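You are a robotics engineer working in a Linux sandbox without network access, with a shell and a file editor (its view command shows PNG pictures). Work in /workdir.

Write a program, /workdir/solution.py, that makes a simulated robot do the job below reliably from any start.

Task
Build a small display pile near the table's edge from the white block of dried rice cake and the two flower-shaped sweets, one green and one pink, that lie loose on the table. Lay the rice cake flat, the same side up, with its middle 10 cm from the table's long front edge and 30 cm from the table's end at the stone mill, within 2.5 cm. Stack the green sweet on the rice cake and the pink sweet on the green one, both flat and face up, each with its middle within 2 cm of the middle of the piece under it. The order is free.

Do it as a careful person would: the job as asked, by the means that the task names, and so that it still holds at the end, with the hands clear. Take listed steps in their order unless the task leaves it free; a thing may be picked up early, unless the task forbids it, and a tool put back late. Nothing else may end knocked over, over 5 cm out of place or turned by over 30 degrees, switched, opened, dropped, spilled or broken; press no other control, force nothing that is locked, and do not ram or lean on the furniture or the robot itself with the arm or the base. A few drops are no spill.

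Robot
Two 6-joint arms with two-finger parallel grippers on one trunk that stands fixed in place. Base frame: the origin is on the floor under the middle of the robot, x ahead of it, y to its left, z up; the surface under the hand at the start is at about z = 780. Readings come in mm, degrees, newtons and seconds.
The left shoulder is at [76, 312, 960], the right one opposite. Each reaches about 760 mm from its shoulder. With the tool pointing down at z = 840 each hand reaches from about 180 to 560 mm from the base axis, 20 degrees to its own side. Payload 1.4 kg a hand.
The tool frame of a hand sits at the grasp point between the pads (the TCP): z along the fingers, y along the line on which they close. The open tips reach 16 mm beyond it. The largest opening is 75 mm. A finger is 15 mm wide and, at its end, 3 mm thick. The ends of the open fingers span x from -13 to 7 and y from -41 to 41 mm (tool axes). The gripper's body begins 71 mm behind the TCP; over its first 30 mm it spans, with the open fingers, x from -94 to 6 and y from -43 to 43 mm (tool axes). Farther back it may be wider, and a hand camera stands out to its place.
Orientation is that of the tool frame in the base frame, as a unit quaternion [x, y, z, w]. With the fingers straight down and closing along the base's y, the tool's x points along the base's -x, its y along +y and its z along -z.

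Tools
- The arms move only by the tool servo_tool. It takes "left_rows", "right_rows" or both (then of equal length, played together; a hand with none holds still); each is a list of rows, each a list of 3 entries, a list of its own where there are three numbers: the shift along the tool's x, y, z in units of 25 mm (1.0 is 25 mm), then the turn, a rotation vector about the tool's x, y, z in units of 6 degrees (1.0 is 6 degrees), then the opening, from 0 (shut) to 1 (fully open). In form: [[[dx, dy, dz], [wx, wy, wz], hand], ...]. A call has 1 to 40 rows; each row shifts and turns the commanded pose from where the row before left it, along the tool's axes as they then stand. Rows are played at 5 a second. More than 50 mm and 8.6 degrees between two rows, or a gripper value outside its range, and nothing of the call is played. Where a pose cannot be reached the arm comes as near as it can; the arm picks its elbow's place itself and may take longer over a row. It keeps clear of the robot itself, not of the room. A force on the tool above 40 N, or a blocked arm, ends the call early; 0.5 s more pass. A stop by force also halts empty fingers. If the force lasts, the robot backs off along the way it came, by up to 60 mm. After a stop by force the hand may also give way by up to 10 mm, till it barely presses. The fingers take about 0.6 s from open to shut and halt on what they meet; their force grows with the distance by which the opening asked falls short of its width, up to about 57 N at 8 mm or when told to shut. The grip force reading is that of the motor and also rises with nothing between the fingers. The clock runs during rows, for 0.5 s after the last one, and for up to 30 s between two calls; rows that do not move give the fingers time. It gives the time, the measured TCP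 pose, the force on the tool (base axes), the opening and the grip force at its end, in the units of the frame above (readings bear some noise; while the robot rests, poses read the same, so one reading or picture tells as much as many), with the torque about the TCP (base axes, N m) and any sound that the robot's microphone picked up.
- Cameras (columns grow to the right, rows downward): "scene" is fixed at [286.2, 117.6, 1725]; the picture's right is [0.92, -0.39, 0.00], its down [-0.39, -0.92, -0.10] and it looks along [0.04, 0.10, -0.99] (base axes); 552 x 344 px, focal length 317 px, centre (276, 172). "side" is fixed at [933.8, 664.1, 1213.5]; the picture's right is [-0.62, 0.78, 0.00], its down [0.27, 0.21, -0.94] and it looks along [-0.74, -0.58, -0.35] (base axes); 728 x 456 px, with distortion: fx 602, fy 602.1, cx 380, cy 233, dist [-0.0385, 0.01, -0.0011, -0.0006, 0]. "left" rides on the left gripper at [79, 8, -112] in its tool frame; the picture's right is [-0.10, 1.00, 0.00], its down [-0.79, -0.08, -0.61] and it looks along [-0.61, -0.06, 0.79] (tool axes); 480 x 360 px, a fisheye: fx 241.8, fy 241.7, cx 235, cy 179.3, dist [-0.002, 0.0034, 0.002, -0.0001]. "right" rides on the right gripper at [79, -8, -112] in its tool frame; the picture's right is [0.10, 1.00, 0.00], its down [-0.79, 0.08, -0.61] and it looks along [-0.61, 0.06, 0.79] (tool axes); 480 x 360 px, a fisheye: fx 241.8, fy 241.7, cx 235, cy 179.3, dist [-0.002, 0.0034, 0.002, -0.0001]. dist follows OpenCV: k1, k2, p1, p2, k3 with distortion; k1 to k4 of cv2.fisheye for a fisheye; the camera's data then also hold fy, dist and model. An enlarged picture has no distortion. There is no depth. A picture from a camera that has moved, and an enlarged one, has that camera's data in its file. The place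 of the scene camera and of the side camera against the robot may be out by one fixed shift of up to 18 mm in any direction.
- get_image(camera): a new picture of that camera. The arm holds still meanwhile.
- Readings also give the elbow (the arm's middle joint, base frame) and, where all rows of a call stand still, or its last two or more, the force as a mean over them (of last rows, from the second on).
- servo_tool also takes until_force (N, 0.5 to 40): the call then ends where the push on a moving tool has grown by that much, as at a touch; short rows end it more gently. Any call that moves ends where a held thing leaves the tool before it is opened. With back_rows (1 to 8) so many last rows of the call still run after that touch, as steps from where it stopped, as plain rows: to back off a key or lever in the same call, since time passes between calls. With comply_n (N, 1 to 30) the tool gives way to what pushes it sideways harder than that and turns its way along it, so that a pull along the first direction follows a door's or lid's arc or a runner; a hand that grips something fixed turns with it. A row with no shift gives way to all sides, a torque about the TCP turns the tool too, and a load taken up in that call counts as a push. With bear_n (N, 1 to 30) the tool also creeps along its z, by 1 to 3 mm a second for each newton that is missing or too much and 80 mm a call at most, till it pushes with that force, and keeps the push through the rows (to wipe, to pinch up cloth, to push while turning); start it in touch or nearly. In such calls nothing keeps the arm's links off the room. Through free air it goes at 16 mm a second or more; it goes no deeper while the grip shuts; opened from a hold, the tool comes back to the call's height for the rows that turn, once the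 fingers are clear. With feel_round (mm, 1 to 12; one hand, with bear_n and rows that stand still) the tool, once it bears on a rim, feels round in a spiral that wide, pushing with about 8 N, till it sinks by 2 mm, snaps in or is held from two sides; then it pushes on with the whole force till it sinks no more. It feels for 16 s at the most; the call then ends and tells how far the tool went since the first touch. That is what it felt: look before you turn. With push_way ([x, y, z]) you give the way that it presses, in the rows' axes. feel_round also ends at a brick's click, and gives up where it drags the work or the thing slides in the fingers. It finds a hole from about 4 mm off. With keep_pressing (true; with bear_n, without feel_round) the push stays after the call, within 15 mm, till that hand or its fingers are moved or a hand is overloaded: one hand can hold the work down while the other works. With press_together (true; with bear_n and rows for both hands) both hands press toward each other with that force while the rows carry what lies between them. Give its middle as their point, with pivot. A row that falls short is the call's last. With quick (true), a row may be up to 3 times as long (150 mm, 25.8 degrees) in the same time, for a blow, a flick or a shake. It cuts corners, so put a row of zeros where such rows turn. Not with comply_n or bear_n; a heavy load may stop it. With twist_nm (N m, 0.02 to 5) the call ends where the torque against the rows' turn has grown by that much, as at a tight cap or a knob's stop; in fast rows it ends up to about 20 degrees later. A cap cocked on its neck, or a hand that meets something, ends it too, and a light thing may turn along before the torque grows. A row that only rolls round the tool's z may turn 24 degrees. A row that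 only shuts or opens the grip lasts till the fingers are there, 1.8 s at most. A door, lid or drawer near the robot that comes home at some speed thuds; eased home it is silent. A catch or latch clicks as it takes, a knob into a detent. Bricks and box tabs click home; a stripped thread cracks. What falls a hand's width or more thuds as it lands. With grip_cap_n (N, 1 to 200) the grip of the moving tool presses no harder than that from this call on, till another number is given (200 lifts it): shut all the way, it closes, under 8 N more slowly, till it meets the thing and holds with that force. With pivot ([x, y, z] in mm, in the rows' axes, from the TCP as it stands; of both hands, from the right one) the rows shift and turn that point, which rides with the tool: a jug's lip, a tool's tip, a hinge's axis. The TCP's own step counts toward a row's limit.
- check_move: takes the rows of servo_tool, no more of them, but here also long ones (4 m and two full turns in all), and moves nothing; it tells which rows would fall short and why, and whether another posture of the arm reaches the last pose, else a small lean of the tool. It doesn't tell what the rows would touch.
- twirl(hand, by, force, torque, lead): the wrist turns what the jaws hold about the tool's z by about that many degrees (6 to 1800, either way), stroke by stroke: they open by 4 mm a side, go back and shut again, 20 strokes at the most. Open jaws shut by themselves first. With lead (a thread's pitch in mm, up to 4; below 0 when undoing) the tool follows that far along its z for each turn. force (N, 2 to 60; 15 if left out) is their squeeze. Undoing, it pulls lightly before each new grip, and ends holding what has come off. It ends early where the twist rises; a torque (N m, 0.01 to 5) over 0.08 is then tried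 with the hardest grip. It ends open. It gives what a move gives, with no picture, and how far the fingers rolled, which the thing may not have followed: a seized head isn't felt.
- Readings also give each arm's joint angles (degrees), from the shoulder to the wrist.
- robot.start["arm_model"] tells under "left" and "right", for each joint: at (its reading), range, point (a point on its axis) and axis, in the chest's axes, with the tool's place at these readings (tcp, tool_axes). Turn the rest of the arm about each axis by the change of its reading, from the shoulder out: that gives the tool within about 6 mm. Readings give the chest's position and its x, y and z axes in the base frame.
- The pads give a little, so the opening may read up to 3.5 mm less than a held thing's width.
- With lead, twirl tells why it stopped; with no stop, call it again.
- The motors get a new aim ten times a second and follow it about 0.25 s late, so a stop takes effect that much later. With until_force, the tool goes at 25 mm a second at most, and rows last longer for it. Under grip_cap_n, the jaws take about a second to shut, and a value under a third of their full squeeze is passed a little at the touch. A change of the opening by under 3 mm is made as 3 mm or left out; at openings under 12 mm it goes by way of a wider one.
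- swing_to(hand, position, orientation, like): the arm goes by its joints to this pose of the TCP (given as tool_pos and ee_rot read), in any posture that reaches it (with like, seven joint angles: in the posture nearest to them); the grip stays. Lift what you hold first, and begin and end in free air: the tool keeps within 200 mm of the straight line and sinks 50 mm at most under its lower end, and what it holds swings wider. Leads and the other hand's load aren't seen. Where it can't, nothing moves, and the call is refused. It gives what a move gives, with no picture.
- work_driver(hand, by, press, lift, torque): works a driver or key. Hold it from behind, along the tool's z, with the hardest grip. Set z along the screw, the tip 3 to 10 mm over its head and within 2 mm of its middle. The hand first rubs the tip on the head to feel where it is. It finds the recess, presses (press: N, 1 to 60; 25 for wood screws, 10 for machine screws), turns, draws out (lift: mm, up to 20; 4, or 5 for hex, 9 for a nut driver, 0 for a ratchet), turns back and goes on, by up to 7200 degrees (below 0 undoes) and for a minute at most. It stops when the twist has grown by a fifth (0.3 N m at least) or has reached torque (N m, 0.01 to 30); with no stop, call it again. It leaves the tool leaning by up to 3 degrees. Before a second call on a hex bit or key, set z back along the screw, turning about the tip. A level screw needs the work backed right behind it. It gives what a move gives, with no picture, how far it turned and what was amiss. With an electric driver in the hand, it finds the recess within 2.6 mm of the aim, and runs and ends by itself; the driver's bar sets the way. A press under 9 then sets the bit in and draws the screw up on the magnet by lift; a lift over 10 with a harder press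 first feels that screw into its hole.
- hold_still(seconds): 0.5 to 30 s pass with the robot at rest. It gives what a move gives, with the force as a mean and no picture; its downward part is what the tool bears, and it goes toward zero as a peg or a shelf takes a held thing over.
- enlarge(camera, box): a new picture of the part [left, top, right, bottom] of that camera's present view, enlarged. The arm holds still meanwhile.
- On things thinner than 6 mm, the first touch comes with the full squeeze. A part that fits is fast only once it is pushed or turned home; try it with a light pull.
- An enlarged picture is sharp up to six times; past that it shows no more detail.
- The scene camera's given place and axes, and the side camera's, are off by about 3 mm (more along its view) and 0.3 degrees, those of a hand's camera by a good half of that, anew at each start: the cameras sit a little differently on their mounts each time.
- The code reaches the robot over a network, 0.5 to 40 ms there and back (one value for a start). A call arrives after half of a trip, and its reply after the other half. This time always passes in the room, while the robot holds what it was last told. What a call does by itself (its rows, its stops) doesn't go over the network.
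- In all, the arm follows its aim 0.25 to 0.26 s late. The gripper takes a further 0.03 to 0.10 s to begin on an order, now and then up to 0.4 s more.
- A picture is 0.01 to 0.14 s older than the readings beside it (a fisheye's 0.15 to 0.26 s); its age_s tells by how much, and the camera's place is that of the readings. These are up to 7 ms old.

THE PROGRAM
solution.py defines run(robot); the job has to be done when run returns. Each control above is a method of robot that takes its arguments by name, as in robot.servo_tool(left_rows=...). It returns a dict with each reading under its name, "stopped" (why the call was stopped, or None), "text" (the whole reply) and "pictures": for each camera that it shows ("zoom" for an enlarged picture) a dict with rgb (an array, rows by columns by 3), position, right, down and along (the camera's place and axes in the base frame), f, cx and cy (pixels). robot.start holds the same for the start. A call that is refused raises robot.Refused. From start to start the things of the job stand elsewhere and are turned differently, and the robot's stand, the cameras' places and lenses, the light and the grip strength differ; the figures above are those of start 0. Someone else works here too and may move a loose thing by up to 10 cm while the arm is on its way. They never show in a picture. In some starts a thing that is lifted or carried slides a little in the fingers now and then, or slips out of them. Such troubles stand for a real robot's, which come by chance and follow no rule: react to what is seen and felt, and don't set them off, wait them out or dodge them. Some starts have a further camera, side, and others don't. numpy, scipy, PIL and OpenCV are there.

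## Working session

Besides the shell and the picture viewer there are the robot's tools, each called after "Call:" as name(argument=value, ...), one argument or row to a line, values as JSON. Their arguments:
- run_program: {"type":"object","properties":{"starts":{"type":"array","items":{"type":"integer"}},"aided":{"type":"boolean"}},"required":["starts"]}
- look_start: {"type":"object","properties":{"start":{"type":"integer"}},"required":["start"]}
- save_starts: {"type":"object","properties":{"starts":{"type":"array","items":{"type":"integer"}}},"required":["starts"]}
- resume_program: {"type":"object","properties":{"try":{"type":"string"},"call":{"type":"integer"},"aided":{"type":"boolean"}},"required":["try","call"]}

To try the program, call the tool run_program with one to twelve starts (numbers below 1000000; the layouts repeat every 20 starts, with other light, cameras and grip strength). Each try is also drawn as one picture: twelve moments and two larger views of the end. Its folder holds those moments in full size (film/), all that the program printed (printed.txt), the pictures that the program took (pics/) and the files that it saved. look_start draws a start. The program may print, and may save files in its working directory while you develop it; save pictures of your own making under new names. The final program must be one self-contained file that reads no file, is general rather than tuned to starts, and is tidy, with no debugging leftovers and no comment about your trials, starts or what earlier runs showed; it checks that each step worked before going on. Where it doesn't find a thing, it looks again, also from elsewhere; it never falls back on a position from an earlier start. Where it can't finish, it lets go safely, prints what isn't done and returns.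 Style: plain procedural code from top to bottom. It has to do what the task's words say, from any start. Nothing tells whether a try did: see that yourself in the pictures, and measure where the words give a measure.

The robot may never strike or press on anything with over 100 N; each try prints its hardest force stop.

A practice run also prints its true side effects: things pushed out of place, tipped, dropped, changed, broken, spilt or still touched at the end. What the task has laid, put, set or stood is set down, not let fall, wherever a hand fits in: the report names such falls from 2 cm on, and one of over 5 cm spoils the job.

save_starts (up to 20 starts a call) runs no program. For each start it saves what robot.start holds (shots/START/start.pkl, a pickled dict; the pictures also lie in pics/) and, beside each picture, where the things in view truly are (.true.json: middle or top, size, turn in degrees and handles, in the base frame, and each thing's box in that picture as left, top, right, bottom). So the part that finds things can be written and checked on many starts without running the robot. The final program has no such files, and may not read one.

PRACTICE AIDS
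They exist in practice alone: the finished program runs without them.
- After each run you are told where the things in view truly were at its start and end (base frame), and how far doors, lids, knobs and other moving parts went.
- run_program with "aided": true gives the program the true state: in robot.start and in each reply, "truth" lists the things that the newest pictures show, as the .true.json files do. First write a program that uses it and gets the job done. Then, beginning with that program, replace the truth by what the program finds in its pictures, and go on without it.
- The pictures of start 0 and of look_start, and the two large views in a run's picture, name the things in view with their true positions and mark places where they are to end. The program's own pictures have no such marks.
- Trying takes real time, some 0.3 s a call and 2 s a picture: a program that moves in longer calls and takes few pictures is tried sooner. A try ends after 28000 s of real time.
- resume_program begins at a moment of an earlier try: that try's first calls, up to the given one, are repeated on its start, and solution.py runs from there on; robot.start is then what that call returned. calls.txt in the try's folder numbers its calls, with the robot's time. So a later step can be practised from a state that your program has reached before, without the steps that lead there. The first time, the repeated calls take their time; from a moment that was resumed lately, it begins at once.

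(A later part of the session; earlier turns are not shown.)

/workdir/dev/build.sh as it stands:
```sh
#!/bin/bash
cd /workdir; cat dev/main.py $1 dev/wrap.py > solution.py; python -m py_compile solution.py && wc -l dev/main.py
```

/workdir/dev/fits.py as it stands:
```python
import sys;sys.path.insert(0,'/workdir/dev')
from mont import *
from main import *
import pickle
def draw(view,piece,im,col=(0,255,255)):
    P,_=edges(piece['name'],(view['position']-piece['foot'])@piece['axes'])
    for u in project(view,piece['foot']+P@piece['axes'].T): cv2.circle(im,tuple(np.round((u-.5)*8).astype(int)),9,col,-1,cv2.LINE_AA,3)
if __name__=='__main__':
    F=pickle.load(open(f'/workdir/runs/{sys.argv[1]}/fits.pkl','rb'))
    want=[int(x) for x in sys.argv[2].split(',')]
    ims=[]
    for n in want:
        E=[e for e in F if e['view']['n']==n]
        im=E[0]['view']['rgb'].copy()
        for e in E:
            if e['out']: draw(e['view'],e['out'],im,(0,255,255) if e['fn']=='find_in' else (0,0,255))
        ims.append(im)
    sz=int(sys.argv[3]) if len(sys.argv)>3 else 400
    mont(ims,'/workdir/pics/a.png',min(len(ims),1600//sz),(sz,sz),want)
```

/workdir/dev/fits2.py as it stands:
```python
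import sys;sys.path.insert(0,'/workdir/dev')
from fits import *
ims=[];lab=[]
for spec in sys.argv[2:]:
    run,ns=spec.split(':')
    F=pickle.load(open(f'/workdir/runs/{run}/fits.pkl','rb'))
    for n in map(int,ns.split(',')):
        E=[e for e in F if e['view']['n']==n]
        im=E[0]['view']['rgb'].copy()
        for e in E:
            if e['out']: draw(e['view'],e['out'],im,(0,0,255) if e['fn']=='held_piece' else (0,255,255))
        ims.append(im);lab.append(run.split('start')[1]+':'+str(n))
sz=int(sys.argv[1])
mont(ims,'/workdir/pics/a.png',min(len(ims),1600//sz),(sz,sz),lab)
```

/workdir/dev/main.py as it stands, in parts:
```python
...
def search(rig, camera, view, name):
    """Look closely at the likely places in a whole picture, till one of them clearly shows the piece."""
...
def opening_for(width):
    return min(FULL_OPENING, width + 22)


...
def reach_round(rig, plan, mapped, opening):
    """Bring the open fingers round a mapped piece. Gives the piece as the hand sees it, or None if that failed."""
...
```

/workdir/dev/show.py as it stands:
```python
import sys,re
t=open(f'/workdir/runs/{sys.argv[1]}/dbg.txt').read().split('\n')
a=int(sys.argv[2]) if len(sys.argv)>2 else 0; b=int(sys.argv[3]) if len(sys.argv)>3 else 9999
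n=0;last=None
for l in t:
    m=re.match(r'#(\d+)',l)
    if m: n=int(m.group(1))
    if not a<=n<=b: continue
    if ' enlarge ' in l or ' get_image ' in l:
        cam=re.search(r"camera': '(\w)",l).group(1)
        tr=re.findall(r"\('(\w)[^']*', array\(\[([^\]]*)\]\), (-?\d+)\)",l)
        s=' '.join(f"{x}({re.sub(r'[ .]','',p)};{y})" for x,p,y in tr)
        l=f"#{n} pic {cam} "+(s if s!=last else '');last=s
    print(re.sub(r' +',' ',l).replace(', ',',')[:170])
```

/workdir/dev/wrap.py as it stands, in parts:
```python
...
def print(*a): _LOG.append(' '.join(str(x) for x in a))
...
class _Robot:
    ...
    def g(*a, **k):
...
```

```bash
cd /workdir; python dev/score.py 021 | cut -c1-400; python - <<'E'
import re,glob
for f in sorted(glob.glob('runs/021*/dbg.txt')):
    L=open(f).read().split('\n'); out=[]
    for i,l in enumerate(L):
        if l.startswith('  > reach_round cake'):
            a=[re.search(r't([\d.]+).*? w([\d.]+) g([\d.]+)',x) for x in L[i+1:i+4] if x.startswith('#') and ' rows' in x]
            b=[re.search(r't([\d.]+).*? w([\d.]+) g([\d.]+)',x) for x in L[i-6:i] if x.startswith('#') and ' rows' in x]
            if a and b: out.append(f"[{b[-1].group(2)} dt{float(a[0].group(1))-float(b[-1].group(1)):.1f} "+' '.join(f"w{x.group(2)}g{x.group(3)}" for x in a[:2])+']')
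    if out: print(f.split('/')[1],*out[:5])
E
python dev/show.py 021_start102 0 75 | grep -v check_move | cut -c1-150
```

```text
7 cake:l22 green:r22 pink:r22 None {'stopped in row 6 (left hand): the held thing left '}
16 cake:l30 cake:r15 cake:r15!B! cake:l30 green:r30 pink:r22 None {'stopped in row 5 (left hand): the held thing left ', 'stopped in row 6 (left hand): the held thing left ', 'stopped in row 2 (right hand): the held thing left'}
28 cake:l15 cake:l15 green:l15 pink:r15 None {'stopped in row 6 (left hand): the held thing left ', 'stopped in row 4 (left hand): the held thing left '}
65 cake:r15 cake:r15 green:r15!B! green:r22 pink:r15 None {'stopped in row 7 (right hand): the held thing left', 'stopped in row 5 (right hand): the held thing left'}
101 cake:r15 green:r15 pink:r15 None 
102 cake:r15 green:r22!S [I up[-1.1__1.5]s0.89] green:r15!S [I up[-1.___1.7]s0.88] green:r15!S [I up[-0.5__1.2]s0.87] green:r15!S [I up[-0.9__1.2]s0.88] green:r15!S [I up[-0.8__1.5]s0.88] green:r15!S [I up[-1.1__1.1]s0.88] green:r15!S [I up[-1.1__1.8]s0.86] green:r15!S [I up[-0.9__0.9]s0.89] green:r15!S [I up[-0.9__1.7]s0.89] green:r15!S [I up[-1.___1.4]s0.88] green:r15!S [I up[-0.9__1._]s0.88] gr
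103 EBH cake:l22 cake:l22 green:l30 pink:l22 None 
104 cake:r22!B! cake:r15 green:r22 pink:r15 None {'stopped in row 6 (right hand): the held thing left'}
106 pink*:l15 cake:l15 green:r15 pink:r15 None 
110 cake:l22!R! cake:l15 green:r15 pink:r15 None 
256 EBH cake:l30 cake:r15 green:r30 pink:r22 None {'stopped in row 4 (right hand): the held thing left', 'stopped in row 6 (left hand): the held thing left '}
476 EBH cake:l30!B! cake:r22 cake:r15 cake:r15 green:r30 pink:r22 None {'stopped in row 9 (left hand): the held thing left ', 'stopped in row 4 (right hand): the held thing left'}
021_start101 [62.0 dt3.7 w35.6g2.7 w35.6g1.9]
021_start102 [62.9 dt3.9 w34.1g1.1 w34.3g2.4]
021_start103 [62.9 dt3.5 w34.8g3.7 w34.8g3.3] [61.6 dt3.5 w34.5g3.0 w34.5g3.2]
021_start104 [62.1 dt3.3 w35.7g2.2 w35.7g2.6] [61.9 dt3.5 w34.9g2.9 w34.9g2.8]
021_start106 [62.9 dt3.5 w35.6g2.4 w35.6g2.2]
021_start110 [62.9 dt3.6 w35.6g2.1 w35.6g2.2]
021_start16 [62.9 dt3.6 w33.2g4.9 w33.2g4.7] [60.2 dt3.3 w35.9g1.8 w35.9g2.0] [62.9 dt3.7 w35.6g2.1 w35.6g1.8] [62.9 dt3.4 w33.2g4.7 w33.2g5.2]
021_start256 [63.0 dt3.4 w33.5g5.1 w33.2g5.2] [61.8 dt3.4 w34.0g4.0 w33.8g4.4]
021_start28 [63.0 dt3.5 w33.3g4.7 w33.3g4.6] [63.0 dt3.0 w33.3g5.0 w33.3g4.7]
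021_start476 [60.4 dt3.5 w35.7g2.3 w35.7g2.2] [74.9 dt2.9 w52.8g2.8 w52.8g2.9] [61.6 dt2.9 w33.8g4.3 w33.8g3.8] [61.9 dt3.7 w34.6g3.2 w34.6g2.8]
021_start65 [61.9 dt3.5 w33.8g3.3 w33.8g4.1] [61.9 dt3.4 w35.6g2.0 w35.6g2.1]
021_start7 [60.1 dt3.3 w33.2g5.4 w33.2g5.2]
#1 t2.9 l rows11 [ 279.5 518.9 1002. ] F[-4.5,-5.8,-3.2] w75.0 g0.0 j[-45,18,0,78,83,90,0] 
#2 t5.4 r rows10 [ 278.1 -519.6 1004.9] F[-3.2,3.8,-1.9] w75.0 g0.1 j[-45,18,0,78,84,90,0] 
#3 pic s d(336,22,787;90) p(555,-95,786;-13) p(437,-12,786;162)
#4 pic s 
 > find_in cake [342.3 16.1 780. ] up[-0. 0.] yaw90 s0.68 c0.03 d0
#5 pic s 
 > find_in pink [444.1 -18.5 780. ] up[ 0. -0.] yaw18 s0.94 c0.04 d1
#6 pic s 
 > find_in green [ 560.8 -102. 780. ] up[ 0. -0.] yaw59 s0.94 c0.04 d1
 > find_goal [ 425. -129. 780.]
 > next_step [cake,[ 425. -129. 780.],None]
 > plan_carry {'yaw': 90.1,'tilt': 15.0,'place_tilt': 15.0,'approach': 15.0,'cost': 4.1,'hand': 'right','place_yaw': 12.6,'lift': 32.8}
#8 t11.1 r rows15 [312.9 -16.6 925.6] F[-1.7,-3.4,-0.3] w62.9 g0.1 j[48,20,0,93,52,90,0] 
#9 t13.1 r rows7 [345. -7.3 870.2] F[-3.4,-3.0,-0.1] w62.9 g0.0 j[46,30,0,90,48,80,-43] 
#10 pic r 
 > find_in cake [341.7 21.9 783.4] up[-1.3 0.1] yaw92 s0.77 c0.02 d0
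#11 t15.2 r rows4 [342.2 14. 846.1] F[0.0,-1.1,0.8] w62.9 g0.1 j[48,34,0,91,44,80,-43] 
#12 pic r 
 > find_in cake [340. 24.2 783.2] up[-1.8 -0.8] yaw92 s0.89 c0.12 d0
#13 t16.7 r rows4 [341.6 20.6 818.8] F[-1.3,-3.9,1.5] w62.9 g0.0 j[49,36,0,94,37,80,-42] 
#14 pic r 
 > find_in cake [339.3 24.8 782.3] up[-1.8 -0.7] yaw92 s0.83 c0.07 d0
#15 t18.5 r rows5 [339. 22.2 803. ] F[-0.1,-0.5,2.1] w62.9 g0.2 j[50,38,0,95,34,81,-42] 
#16 pic r 
 > find_in cake [339.1 25.4 783.4] up[-1.8 -0.7] yaw92 s0.82 c0.10 d0
 > reach_round cake [339.1 25.4 783.4] up[-1.8 -0.7] yaw92 s0.82 c0.10 d0
#17 t22.4 r rows6 [337.8 21.1 799.8] F[-0.8,-0.4,0.2] w34.1 g1.1 j[50,38,0,95,34,81,-42] stopped in row 6 (right hand): the held thing left the tool; 
#18 t23.6 r rows3 [335. 17.4 823.6] F[-1.2,-1.0,-2.8] w34.3 g2.4 j[49,36,0,92,40,81,-42] 
#19 t24.5 r rows2 [334.6 17.1 833.2] F[0.2,0.2,-2.1] w34.3 g2.4 j[50,35,0,92,42,81,-42] 
#20 t27.7 r rows13 [ 418.4 -120.2 833.9] F[-1.7,0.2,-1.7] w34.3 g2.3 j[27,30,0,100,35,94,11] 
#21 pic r d(420,-119,821;14) p(555,-95,786;-13) p(437,-12,786;162)
 > held_piece cake [ 425.2 -119. 813.6] up[-0.1 0.1] yaw16 s0.74 c0.09 d0
#22 t28.9 r rows3 [ 423.5 -121.5 831.2] F[-0.3,0.3,-0.1] w34.1 g1.4 j[27,30,0,100,33,96,11] 
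 > bring_over [[ 424.4 -123.1 783.3],[-0. 0. 1.],27.669267741003523]
#23 t30.3 r rows4 [ 422.2 -121.9 828.9] F[0.7,-0.5,2.1] w34.3 g1.8 j[27,30,0,101,32,96,11] 
#24 t31.6 r rows4 [ 421.9 -122. 827.2] F[0.1,0.1,1.3] w34.3 g2.7 j[27,30,0,101,32,96,11] 
#25 t33.0 r rows4 [ 422.2 -122.1 825.2] F[0.7,0.1,0.8] w34.3 g1.8 j[27,31,0,101,32,96,11] 
#26 t34.3 r rows4 [ 422.4 -122.4 823.1] F[1.0,-0.1,0.7] w34.3 g1.5 j[27,31,0,102,31,96,11] 
#27 t35.7 r rows4 [ 421.6 -122.5 821.3] F[0.5,0.4,0.7] w34.1 g1.6 j[27,31,0,102,31,96,11] 
#28 t37.0 r rows4 [ 421.7 -122. 820.1] F[-0.3,0.4,2.5] w34.3 g2.2 j[27,31,0,102,30,96,11] 
#29 t38.4 r rows4 [ 421.7 -122.7 818. ] F[0.2,-1.3,1.3] w34.3 g2.4 j[27,31,0,102,30,96,11] 
#30 t39.7 r rows4 [ 422.2 -122.6 815.9] F[-0.9,0.2,1.2] w34.1 g1.3 j[27,32,0,102,30,96,11] 
#31 t41.1 r rows4 [ 422.6 -122.7 813.6] F[-0.7,-0.3,1.3] w34.3 g2.8 j[27,32,0,102,29,96,11] 
#32 t42.4 r rows4 [ 422.8 -122.6 811.9] F[-0.1,0.0,1.2] w34.3 g2.2 j[27,32,0,102,29,96,11] 
#33 t43.8 r rows4 [ 422.2 -123.3 808.8] F[0.3,-0.3,1.1] w34.3 g2.4 j[27,32,0,103,28,96,11] 
#34 t45.1 r rows4 [ 422.2 -123.5 807.6] F[-1.0,1.1,0.8] w34.3 g2.4 j[27,32,0,103,28,96,11] 
#35 t46.5 r rows4 [ 422.3 -123.1 805.9] F[0.0,-0.7,0.8] w34.3 g2.0 j[27,33,0,103,28,96,11] 
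#36 t47.8 r rows4 [ 422.7 -123. 804.5] F[0.3,0.2,1.0] w34.1 g1.8 j[27,33,0,103,28,96,11] 
#37 t49.1 r rows4 [ 422.8 -123. 804. ] F[1.7,1.5,2.5] w34.1 g2.2 j[27,33,0,103,27,96,11] 
#38 t50.5 r rows4 [ 423.3 -123. 802.5] F[-1.7,-0.6,1.5] w34.1 g0.9 j[27,33,0,103,27,96,11] 
#39 t51.9 r rows4 [ 424. -123.2 800.7] F[-1.5,0.8,2.8] w34.1 g1.3 j[27,33,0,103,27,96,11] 
#40 t53.0 r rows4 [ 424.3 -123.1 799.1] F[-1.4,0.5,3.5] w34.1 g0.6 j[27,34,0,103,26,96,11] stopped in row 4 (right hand): the held thing left the tool
 > lower False
#41 t54.9 r rows6 [ 423.9 -122.9 799.4] F[0.6,0.2,-0.3] w62.0 g0.0 j[27,34,0,103,26,96,11] 
 > carry True
#42 t56.3 r rows4 [ 421.3 -125.1 848.2] F[0.4,0.2,-1.9] w62.0 g0.0 j[27,28,0,99,37,96,11] 
#43 t57.2 r rows2 [ 422.4 -124.5 855.9] F[-0.2,-0.4,-2.3] w62.0 g0.0 j[27,28,0,98,38,96,11] 
#44 t58.6 r rows4 [ 399.4 -137. 941.1] F[-1.0,-0.1,-1.3] w62.0 g0.0 j[26,17,0,93,53,90,0] 
#45 t61.5 r rows12 [ 278.9 -518.1 1005. ] F[-4.5,4.8,-2.5] w75.0 g0.0 j[-46,18,0,78,84,89,0] 
#46 pic s d(426,-123,787;13) p(555,-95,786;-13) p(437,-12,786;162)
#47 pic s 
 > find_in cake [ 432.6 -130.9 780. ] up[0. 0.] yaw13 s0.62 c0.05 d0
#48 pic s 
 > find_in pink [444.2 -18.5 780. ] up[ 0. -0.] yaw18 s0.95 c0.04 d1
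#49 pic s 
 > find_in green [ 560.8 -102. 780. ] up[ 0. -0.] yaw59 s0.94 c0.04 d1
 > next_step [green,[ 432.6 -130.9 795. ],cake]
 > plan_carry {'yaw': 23.2,'tilt': 22.0,'place_tilt': 22.0,'approach': 22.0,'cost': 2.6,'hand': 'right','place_yaw': 12.2,'lift': 19.8}
#51 t67.1 r rows13 [ 501.9 -124.1 927.1] F[-5.2,-2.5,-1.4] w53.9 g0.1 j[22,36,0,69,53,90,0] 
#52 t68.3 r rows3 [ 527.8 -115.2 870.8] F[-0.6,-0.5,0.8] w53.9 g0.1 j[22,44,0,69,45,90,-2] 
#53 pic r 
 > find_in green [559.7 -95.8 781.5] up[-2.7 0.5] yaw61 s0.88 c0.11 d1
#54 t70.3 r rows5 [ 546.6 -103.1 842.1] F[-3.5,-2.0,0.8] w53.9 g0.0 j[22,49,0,67,39,90,-3] 
#55 pic r 
 > find_in green [557.6 -93.7 781.5] up[-2.4 0.8] yaw61 s0.80 c0.13 d1
#56 t71.8 r rows4 [552.1 -95.8 814.8] F[-6.2,-3.1,0.4] w53.9 g0.0 j[23,54,0,64,38,91,-3] 
#57 pic r 
 > find_in green [557.6 -92.5 782.4] up[-2.4 0.8] yaw61 s0.79 c0.14 d1
#58 t73.3 r rows4 [555.7 -93. 805.3] F[1.0,0.1,1.9] w53.9 g0.1 j[23,55,0,65,36,91,-2] 
#59 pic r 
 > find_in green [557.2 -92.4 782.7] up[-2.4 0.8] yaw61 s0.79 c0.14 d1
#60 t74.4 r rows2 [552.3 -93.8 800.2] F[2.9,0.9,1.6] w53.9 g0.0 j[23,55,0,66,36,91,-2] 
#61 pic r 
 > find_in green [556.4 -92.2 782.1] up[-2.4 0.8] yaw61 s0.76 c0.14 d1
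#62 t75.5 r rows2 [550.9 -93.4 799.1] F[2.9,0.7,0.4] w53.9 g0.0 j[23,55,0,66,36,91,-2] 
#63 pic r 
 > find_in green [557.9 -91.6 782.4] up[-2.4 0.8] yaw61 s0.74 c0.14 d1
#64 t76.6 r rows2 [550.5 -95.2 798.9] F[-3.1,-1.1,-1.1] w53.9 g0.2 j[23,55,0,66,36,91,-2] 
#65 pic r 
 > find_in green [558.3 -92.9 782.8] up[-2.3 0.8] yaw61 s0.73 c0.15 d1
 > reach_round green [558.3 -92.9 782.8] up[-2.3 0.8] yaw61 s0.73 c0.15 d1
#66 t80.0 r rows6 [550.4 -95.1 798.7] F[-1.6,-0.3,1.0] w31.5 g7.0 j[23,55,0,66,36,91,-2] 
#67 t81.0 r rows2 [545.4 -97.5 808.1] F[-0.7,-0.2,-2.8] w31.5 g7.5 j[23,54,0,65,39,91,-2] 
#68 t82.0 r rows2 [545.7 -96.9 820.8] F[-1.3,-0.8,-1.0] w31.5 g7.4 j[23,53,0,65,40,91,-2] 
#69 t83.3 r rows4 [ 509. -104.8 821.6] F[5.5,1.7,-2.2] w31.5 g7.5 j[25,44,0,82,32,96,9] 
#70 t84.2 r rows2 [ 506.8 -105.8 830. ] F[-0.6,-1.4,-2.3] w31.5 g6.5 j[25,42,0,81,34,96,9] 
#71 t85.2 r rows2 [ 507.5 -104.5 833.8] F[0.1,-0.4,-2.2] w31.5 g7.4 j[25,42,0,81,34,96,9] 
#72 t86.9 r rows6 [ 425.8 -124.2 840.1] F[3.8,2.2,0.4] w31.5 g7.6 j[27,25,0,108,25,97,12] 
#73 pic r d(426,-123,787;13) p(427,-125,828;-24) p(437,-12,786;162)
 > held_piece green [ 432.1 -124.2 822.3] up[-0.9 2.4] yaw48 s0.76 c0.14 d1
 > find_in cake [ 436.6 -121.2 771. ] up[0.3 2.3] yaw15 s0.68 c0.08 d0
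#74 t89.1 r rows4 [ 427.8 -121.2 822.5] F[-3.1,-2.1,0.6] w31.5 g7.4 j[27,28,0,108,22,97,12] 
#75 pic r d(426,-123,787;13) p(429,-122,811;-24) p(437,-12,786;162)
 > held_piece green [ 431.3 -121.8 806.8] up[-0.4 2.1] yaw49 s0.77 c0.12 d1
 > find_in cake [ 436.5 -121.2 772.1] up[0.3 2.3] yaw15 s0.69 c0.19 d0
```

```bash
cd /workdir && grep -B2 -A1 "held thing" runs/021*/dbg.txt | grep -v "^--" | sed 's/runs\/021_//; s/dbg.txt//; s/j\[[^]]*\]//; s/F\[[^]]*\]//' | grep -v "enlarge\|find_in" | cut -c1-150 | head -70; python dev/fits2.py 400 021_start102:4,16,21,47
```

```text
start102/-  > reach_round cake [339.1  25.4 783.4] up[-1.8 -0.7] yaw92 s0.82 c0.10 d0
start102/:#17 t22.4 r rows6 [337.8  21.1 799.8]  w34.1 g1.1  stopped in row 6 (right hand): the held thing left the tool; the commanded pose is now th
start102/-#18 t23.6 r rows3 [335.   17.4 823.6]  w34.3 g2.4   
start102/-#38 t50.5 r rows4 [ 423.3 -123.   802.5]  w34.1 g0.9   
start102/-#39 t51.9 r rows4 [ 424.  -123.2  800.7]  w34.1 g1.3   
start102/:#40 t53.0 r rows4 [ 424.3 -123.1  799.1]  w34.1 g0.6  stopped in row 4 (right hand): the held thing left the tool; the commanded pose is now
start102/-  > lower False
start104/-#18 t22.9 r rows3 [349.8 132.2 818.9]  w35.7 g2.6   
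start104/-#19 t24.0 r rows3 [350.  132.5 841.4]  w35.7 g2.3   
start104/:#20 t26.3 r rows16 [355.3  25.6 846.3]  w33.2 g0.0  stopped in row 6 (right hand): the held thing left the tool; the commanded pose is now t
start104/-  > bring_over None
start16/-  > reach_round cake [403.7 208.3 787.9] up[-3.1  1.9] yaw133 s0.77 c0.02 d0
start16/:#21 t22.6 l rows6 [398.7 213.4 807.5]  w33.2 g4.9  stopped in row 5 (left hand): the held thing left the tool; the commanded pose is now the 
start16/-#22 t23.7 l rows3 [394.6 214.6 839.5]  w33.2 g4.7   
start16/-#101 t127.1 r rows6 [ 429.6 -101.6  800.3]  w35.6 g2.1   
start16/-#102 t128.0 r rows2 [ 421.7 -106.8  803.4]  w35.6 g1.8   
start16/:#103 t129.5 r rows2 [ 422.  -105.7  819.1]  w32.4 g0.0  stopped in row 2 (right hand): the held thing left the tool; the commanded pose is no
start16/-  > bring_over None
start16/-  > reach_round cake [ 415.6 -129.4  793.3] up[-1.7  4.7] yaw129 s0.76 c0.06 d0
start16/:#128 t157.0 l rows6 [ 410.5 -121.7  809.4]  w33.2 g4.7  stopped in row 6 (left hand): the held thing left the tool; the commanded pose is now
start16/-#129 t157.9 l rows2 [ 407.5 -116.7  811.7]  w33.2 g5.2   
start256/-  > reach_round cake [403.4 209.3 787.9] up[-3.6  2.2] yaw133 s0.80 c0.06 d0
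start256/:#38 t36.6 l rows6 [397.5 214.6 807. ]  w33.5 g5.1  stopped in row 6 (left hand): the held thing left the tool; the commanded pose is now the
start256/-#39 t37.8 l rows3 [393.2 215.2 838.6]  w33.2 g5.2   
start256/-  > reach_round cake [ 434.7 -100.4  783.9] up[-3.7 -3.6] yaw128 s0.79 c0.24 d0
start256/:#77 t88.3 r rows6 [431.6 -98.  804. ]  w34.0 g4.0  stopped in row 4 (right hand): the held thing left the tool; the commanded pose is now th
start256/-#78 t89.2 r rows2 [ 426.1 -100.9  809.2]  w33.8 g4.4   
start28/-  > reach_round cake [293.3 208.6 775.2] up[ 4.6 -0.9] yaw108 s0.79 c0.08 d0
start28/:#19 t21.7 l rows6 [293.2 211.8 794.2]  w33.3 g4.7  stopped in row 6 (left hand): the held thing left the tool; the commanded pose is now the 
start28/-#20 t22.8 l rows3 [290.1 213.1 825.8]  w33.3 g4.6   
start28/-  > reach_round cake [314.5 -61.5 779.8] up[ 2.1 -3.3] yaw122 s0.74 c0.06 d0
start28/:#58 t72.2 l rows6 [316.1 -61.6 798.5]  w33.3 g5.0  stopped in row 4 (left hand): the held thing left the tool; the commanded pose is now the 
start28/-#59 t73.2 l rows2 [312.9 -57.  803.2]  w33.3 g4.7   
start476/-#41 t38.2 l rows3 [393.7 211.9 835.1]  w35.7 g2.2   
start476/-#42 t39.2 l rows2 [391.6 212.  839.6]  w35.7 g2.1   
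start476/:#43 t41.9 l rows18 [410.   53.8 850.6]  w34.6 g0.1  stopped in row 9 (left hand): the held thing left the tool; the commanded pose is now th
start476/-  > bring_over None
start476/-  > reach_round cake [417.5 -95.2 784.8] up[-1.7 -4.5] yaw100 s0.89 c0.15 d0
start476/:#121 t129.4 r rows6 [416.  -98.3 801.8]  w33.8 g4.3  stopped in row 4 (right hand): the held thing left the tool; the commanded pose is now 
start476/-#122 t130.3 r rows2 [ 409.9 -101.6  807.7]  w33.8 g3.8   
start65/-  > reach_round cake [309.7 102.2 787.6] up[-0.4 -5.2] yaw55 s0.79 c0.18 d0
start65/:#17 t21.1 r rows6 [306.1  98.4 805.2]  w33.8 g3.3  stopped in row 5 (right hand): the held thing left the tool; the commanded pose is now the
start65/-#18 t22.2 r rows3 [304.8  95.  828.8]  w33.8 g4.1   
start65/-#100 t122.9 r rows3 [409.   44.3 824.6]  w31.3 g4.4   
start65/-#101 t123.8 r rows2 [409.1  45.2 842.8]  w31.3 g4.2   
start65/:#102 t126.1 r rows8 [362.4 -46.9 846.1]  w14.8 g0.1  stopped in row 7 (right hand): the held thing left the tool; the commanded pose is now t
start65/-  > bring_over None
start7/-  > reach_round cake [427.  166.6 780.1] up[-0.9 -1.3] yaw164 s0.73 c0.04 d0
start7/:#19 t24.1 l rows6 [422.7 166.7 800. ]  w33.2 g5.4  stopped in row 6 (left hand): the held thing left the tool; the commanded pose is now the m
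start7/-#20 t25.2 l rows3 [417.6 168.4 828.7]  w33.2 g5.2   
```

View /workdir/pics/a.png

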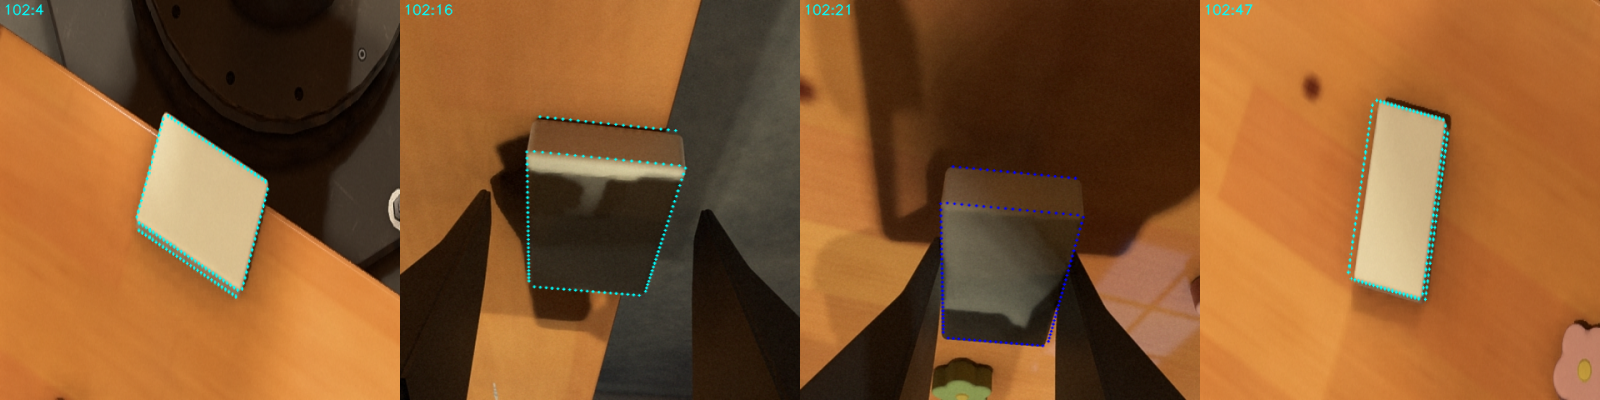

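```bash
cd /workdir && cat > dev/p_grip.py <<'E'


class Done(BaseException): pass
def fingers(rig, hand, openings, **options):
    r = rig['robot'].r.servo_tool(**{hand + '_rows': [[[0,0,0],[0,0,0], o / 75] for o in openings]}, **options)
    rig['read'] = r
    return f"t{r['time']} w{r[hand+'_gripper_width']} g{r[hand+'_grip_force']}" + (' STOP' if r['stopped'] else '')
def take_hold(rig, plan, mapped, width):
    piece = reach_round(rig, plan, mapped, opening_for(width))
    if not piece: return None
    hand = plan['hand']
    print('width', width)
    for cap, steps in ((200, (46, 43, 40, 37, 34)), (200, (46, 42.5, 39, 35.5)), (200, (46, 45, 44, 43, 42, 41, 40, 39, 38, 37, 36, 35, 34, 33)), (3, (46, 43, 40, 37, 34)), (3, (46, 0, 0, 0, 0)), (1.5, (46, 0, 0, 0, 0)), (2, (46, 0, 0, 0, 0)), (3, (62, 0, 0, 0, 0)), (1, (62, 0, 0, 0, 0, 0, 0)),(200, (46, 43, 40, 37, 34))):
        print('cap', cap)
        for o in steps:
            print('  ask', o, fingers(rig, hand, [o], grip_cap_n=cap))
        print('  rest', fingers(rig, hand, [o] * 5))
        print('  open', fingers(rig, hand, [50] * 2))
    raise Done
_run0 = run
def run(robot):
    try: _run0(robot)
    except Done: pass
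E
dev/build.sh dev/p_grip.py
```

```text
942 dev/main.py
```

Call:
run_program(
  starts=[7],
)

```text
start 7: the program ran to its end; ended at 108 s after 98 calls; force stops 0; side effects: rice cake broken; picture: runs/022_start7/film.png
truly, at the start (base frame, mm): dried rice cake middle [422.0, 169.0, 787.0], turned -13.0 degrees; table front strip top [410.0, 330.0, 780.0], turned -90.0 degrees; pressed sugar sweet middle [483.0, -12.0, 786.0], turned 142.0 degrees; pressed sugar sweet middle [460.0, 49.0, 786.0], turned -28.0 degrees; tin lid middle [630.0, -120.0, 859.0], turned -98.0 degrees; soybean tin middle [630.0, -120.0, 822.0], turned -98.0 degrees; teaspoon middle [565.0, 130.0, 787.0], turned -84.0 degrees; wooden paddle middle [575.0, 332.0, 784.0], turned -86.0 degrees; tin lid middle [655.0, 410.0, 859.0], turned -98.0 degrees; kitchen scale tare button middle [632.0, 510.0, 799.0], slid to -0.0 (shut 0.0, open 2.0); matcha tin middle [655.0, 410.0, 822.0], turned -98.0 degrees
truly, at the end (base frame, mm): dried rice cake middle [423.0, 169.0, 787.0], turned -13.0 degrees; table front strip top [410.0, 330.0, 780.0], turned -90.0 degrees; pressed sugar sweet middle [483.0, -12.0, 786.0], turned 142.0 degrees; pressed sugar sweet middle [460.0, 49.0, 786.0], turned -28.0 degrees; teaspoon middle [565.0, 130.0, 787.0], turned -84.0 degrees; wooden paddle middle [575.0, 332.0, 784.0], turned -86.0 degrees; kitchen timer middle [660.0, 240.0, 797.0], turned -90.0 degrees; kitchen timer dial middle [660.0, 240.0, 828.0], turned to 0.0 degrees (shut 0.0, open 355.0); induction plate heat dial middle [739.0, 90.0, 817.0], turned to 210.0 degrees (shut 210.0, open 0.0); matcha tin middle [655.0, 410.0, 822.0], turned -98.0 degrees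; tin lid middle [655.0, 410.0, 859.0], turned -98.0 degrees; soybean tin middle [630.0, -120.0, 822.0], turned -98.0 degrees; tin lid middle [630.0, -120.0, 859.0], turned -98.0 degrees; kitchen scale tare button middle [632.0, 510.0, 799.0], slid to -0.0 (shut 0.0, open 2.0); tin lid middle [630.0, -330.0, 859.0], turned -98.0 degrees; soybean flour tin middle [630.0, -330.0, 822.0], turned -98.0 degrees
truly, parts that move: kitchen scale tare button slides from 0 (shut) to 2 (open) mm: -0 at the start, -0 to -0 on the way, -0 at the end; kitchen timer dial turns from 0 (shut) to 355 (open) degrees: 0 at the start, 0 to 0 on the way, 0 at the end; induction plate heat dial turns from 210 (shut) to 0 (open) degrees: 210 at the start, 210 to 210 on the way, 210 at the end
121 lines;   open t107.7 w50.2 g0.0
```

```bash
cd /workdir && sed -n '/^width/,$p' runs/022_start7/dbg.txt
```

```text
width 40.0
cap 200
  ask 46 t21.9 w46.0 g0.1
  ask 43 t23.1 w42.9 g0.0
  ask 40 t24.4 w40.0 g0.4
  ask 37 t25.3 w35.4 g3.2
  ask 34 t26.5 w34.3 g0.0
  rest t28.6 w34.1 g0.1
  open t29.7 w49.9 g0.0
cap 200
  ask 46 t30.4 w46.0 g0.1
  ask 42.5 t31.6 w42.9 g0.1
  ask 39 t32.8 w38.9 g0.0
  ask 35.5 t34.1 w35.0 g0.0
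  rest t35.6 w35.0 g0.0
  open t36.7 w49.9 g0.0
cap 200
  ask 46 t37.4 w46.0 g0.0
  ask 45 t38.1 w46.0 g0.2
  ask 44 t39.3 w42.9 g0.0
  ask 43 t40.1 w42.9 g0.1
  ask 42 t40.8 w42.9 g0.1
  ask 41 t42.0 w40.0 g0.0
  ask 40 t42.7 w40.0 g0.1
  ask 39 t43.4 w40.0 g0.1
  ask 38 t44.6 w37.0 g0.1
  ask 37 t45.4 w37.0 g0.0
  ask 36 t46.1 w37.0 g0.0
  ask 35 t47.3 w34.1 g0.5
  ask 34 t48.0 w34.1 g0.9
  ask 33 t49.4 w33.0 g1.2
  rest t50.9 w33.2 g1.9
  open t52.0 w50.2 g0.0
cap 3
  ask 46 t53.0 w44.0 g0.1
  ask 43 t54.2 w43.1 g0.1
  ask 40 t55.4 w39.2 g0.1
  ask 37 t56.6 w35.2 g0.1
  ask 34 t57.4 w32.3 g2.0
  rest t58.9 w32.3 g1.2
  open t60.0 w50.4 g0.1
cap 3
  ask 46 t60.9 w46.2 g0.0
  ask 0 t62.6 w30.8 g1.6
  ask 0 t63.3 w30.8 g2.1
  ask 0 t64.0 w30.8 g1.7
  ask 0 t64.7 w30.8 g2.1
  rest t66.3 w30.8 g2.4
  open t67.4 w49.7 g0.0
cap 1.5
  ask 46 t68.1 w43.8 g0.1
  ask 0 t69.6 w31.0 g1.8
  ask 0 t70.3 w31.2 g1.3
  ask 0 t71.0 w31.0 g1.5
  ask 0 t71.7 w31.2 g1.4
  rest t73.2 w31.0 g1.6
  open t74.4 w50.2 g0.0
cap 2
  ask 46 t75.3 w46.2 g0.1
  ask 0 t77.4 w29.3 g3.3
  ask 0 t78.1 w29.3 g3.5
  ask 0 t78.8 w29.3 g3.6
  ask 0 t79.5 w29.3 g3.4
  rest t81.0 w29.3 g3.3
  open t82.2 w50.2 g0.1
cap 3
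  ask 62 t83.1 w62.3 g0.1
  ask 0 t85.6 w30.1 g2.5
  ask 0 t86.3 w30.1 g2.4
  ask 0 t87.0 w30.1 g2.7
  ask 0 t87.7 w30.1 g2.6
  rest t89.2 w30.1 g2.6
  open t90.3 w50.2 g0.1
cap 1
  ask 62 t91.3 w62.0 g0.0
  ask 0 t93.8 w32.1 g0.4
  ask 0 t94.5 w32.1 g0.9
  ask 0 t95.2 w32.1 g1.0
  ask 0 t95.9 w32.1 g0.9
  ask 0 t96.6 w32.1 g0.8
  ask 0 t97.3 w32.1 g0.6
  rest t98.8 w32.1 g1.9
  open t100.0 w50.2 g0.1
cap 200
  ask 46 t100.7 w46.2 g0.0
  ask 43 t101.9 w43.1 g0.1
  ask 40 t102.6 w40.3 g0.0
  ask 37 t103.8 w37.2 g0.0
  ask 34 t105.1 w34.1 g0.1
  rest t106.6 w34.1 g0.1
  open t107.7 w50.2 g0.0
```

```bash
cd /workdir && cat > dev/p_grip.py <<'E'


class Done(BaseException): pass
def fingers(rig, hand, openings, **options):
    r = rig['robot'].r.servo_tool(**{hand + '_rows': [[[0,0,0],[0,0,0], o / 75] for o in openings]}, **options)
    rig['read'] = r
    return f"{r[hand+'_gripper_width']},{r[hand+'_grip_force']}" + ('!' if r['stopped'] else '')
STRAT = {'c3': (62, [3]), 'c1+3': (62, [1, 3]), 'c2': (62, [2]), 'c1': (62, [1]), 'c3near': (47, [3]), 'c1near': (47, [1])}
def take_hold(rig, plan, mapped, width):
    piece = reach_round(rig, plan, mapped, opening_for(width))
    if not piece: return None
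    hand = plan['hand']
    print('width', width)
    for cycle in range(30):
        for key, (wide, caps) in STRAT.items():
            o = fingers(rig, hand, [wide])
            print('G', key, *[fingers(rig, hand, [0] * 6, grip_cap_n=cap) for cap in caps], fingers(rig, hand, [0]))
    raise Done
_run0 = run
def run(robot):
    try: _run0(robot)
    except Done: pass
E
dev/build.sh dev/p_grip.py
```

```text
942 dev/main.py
```

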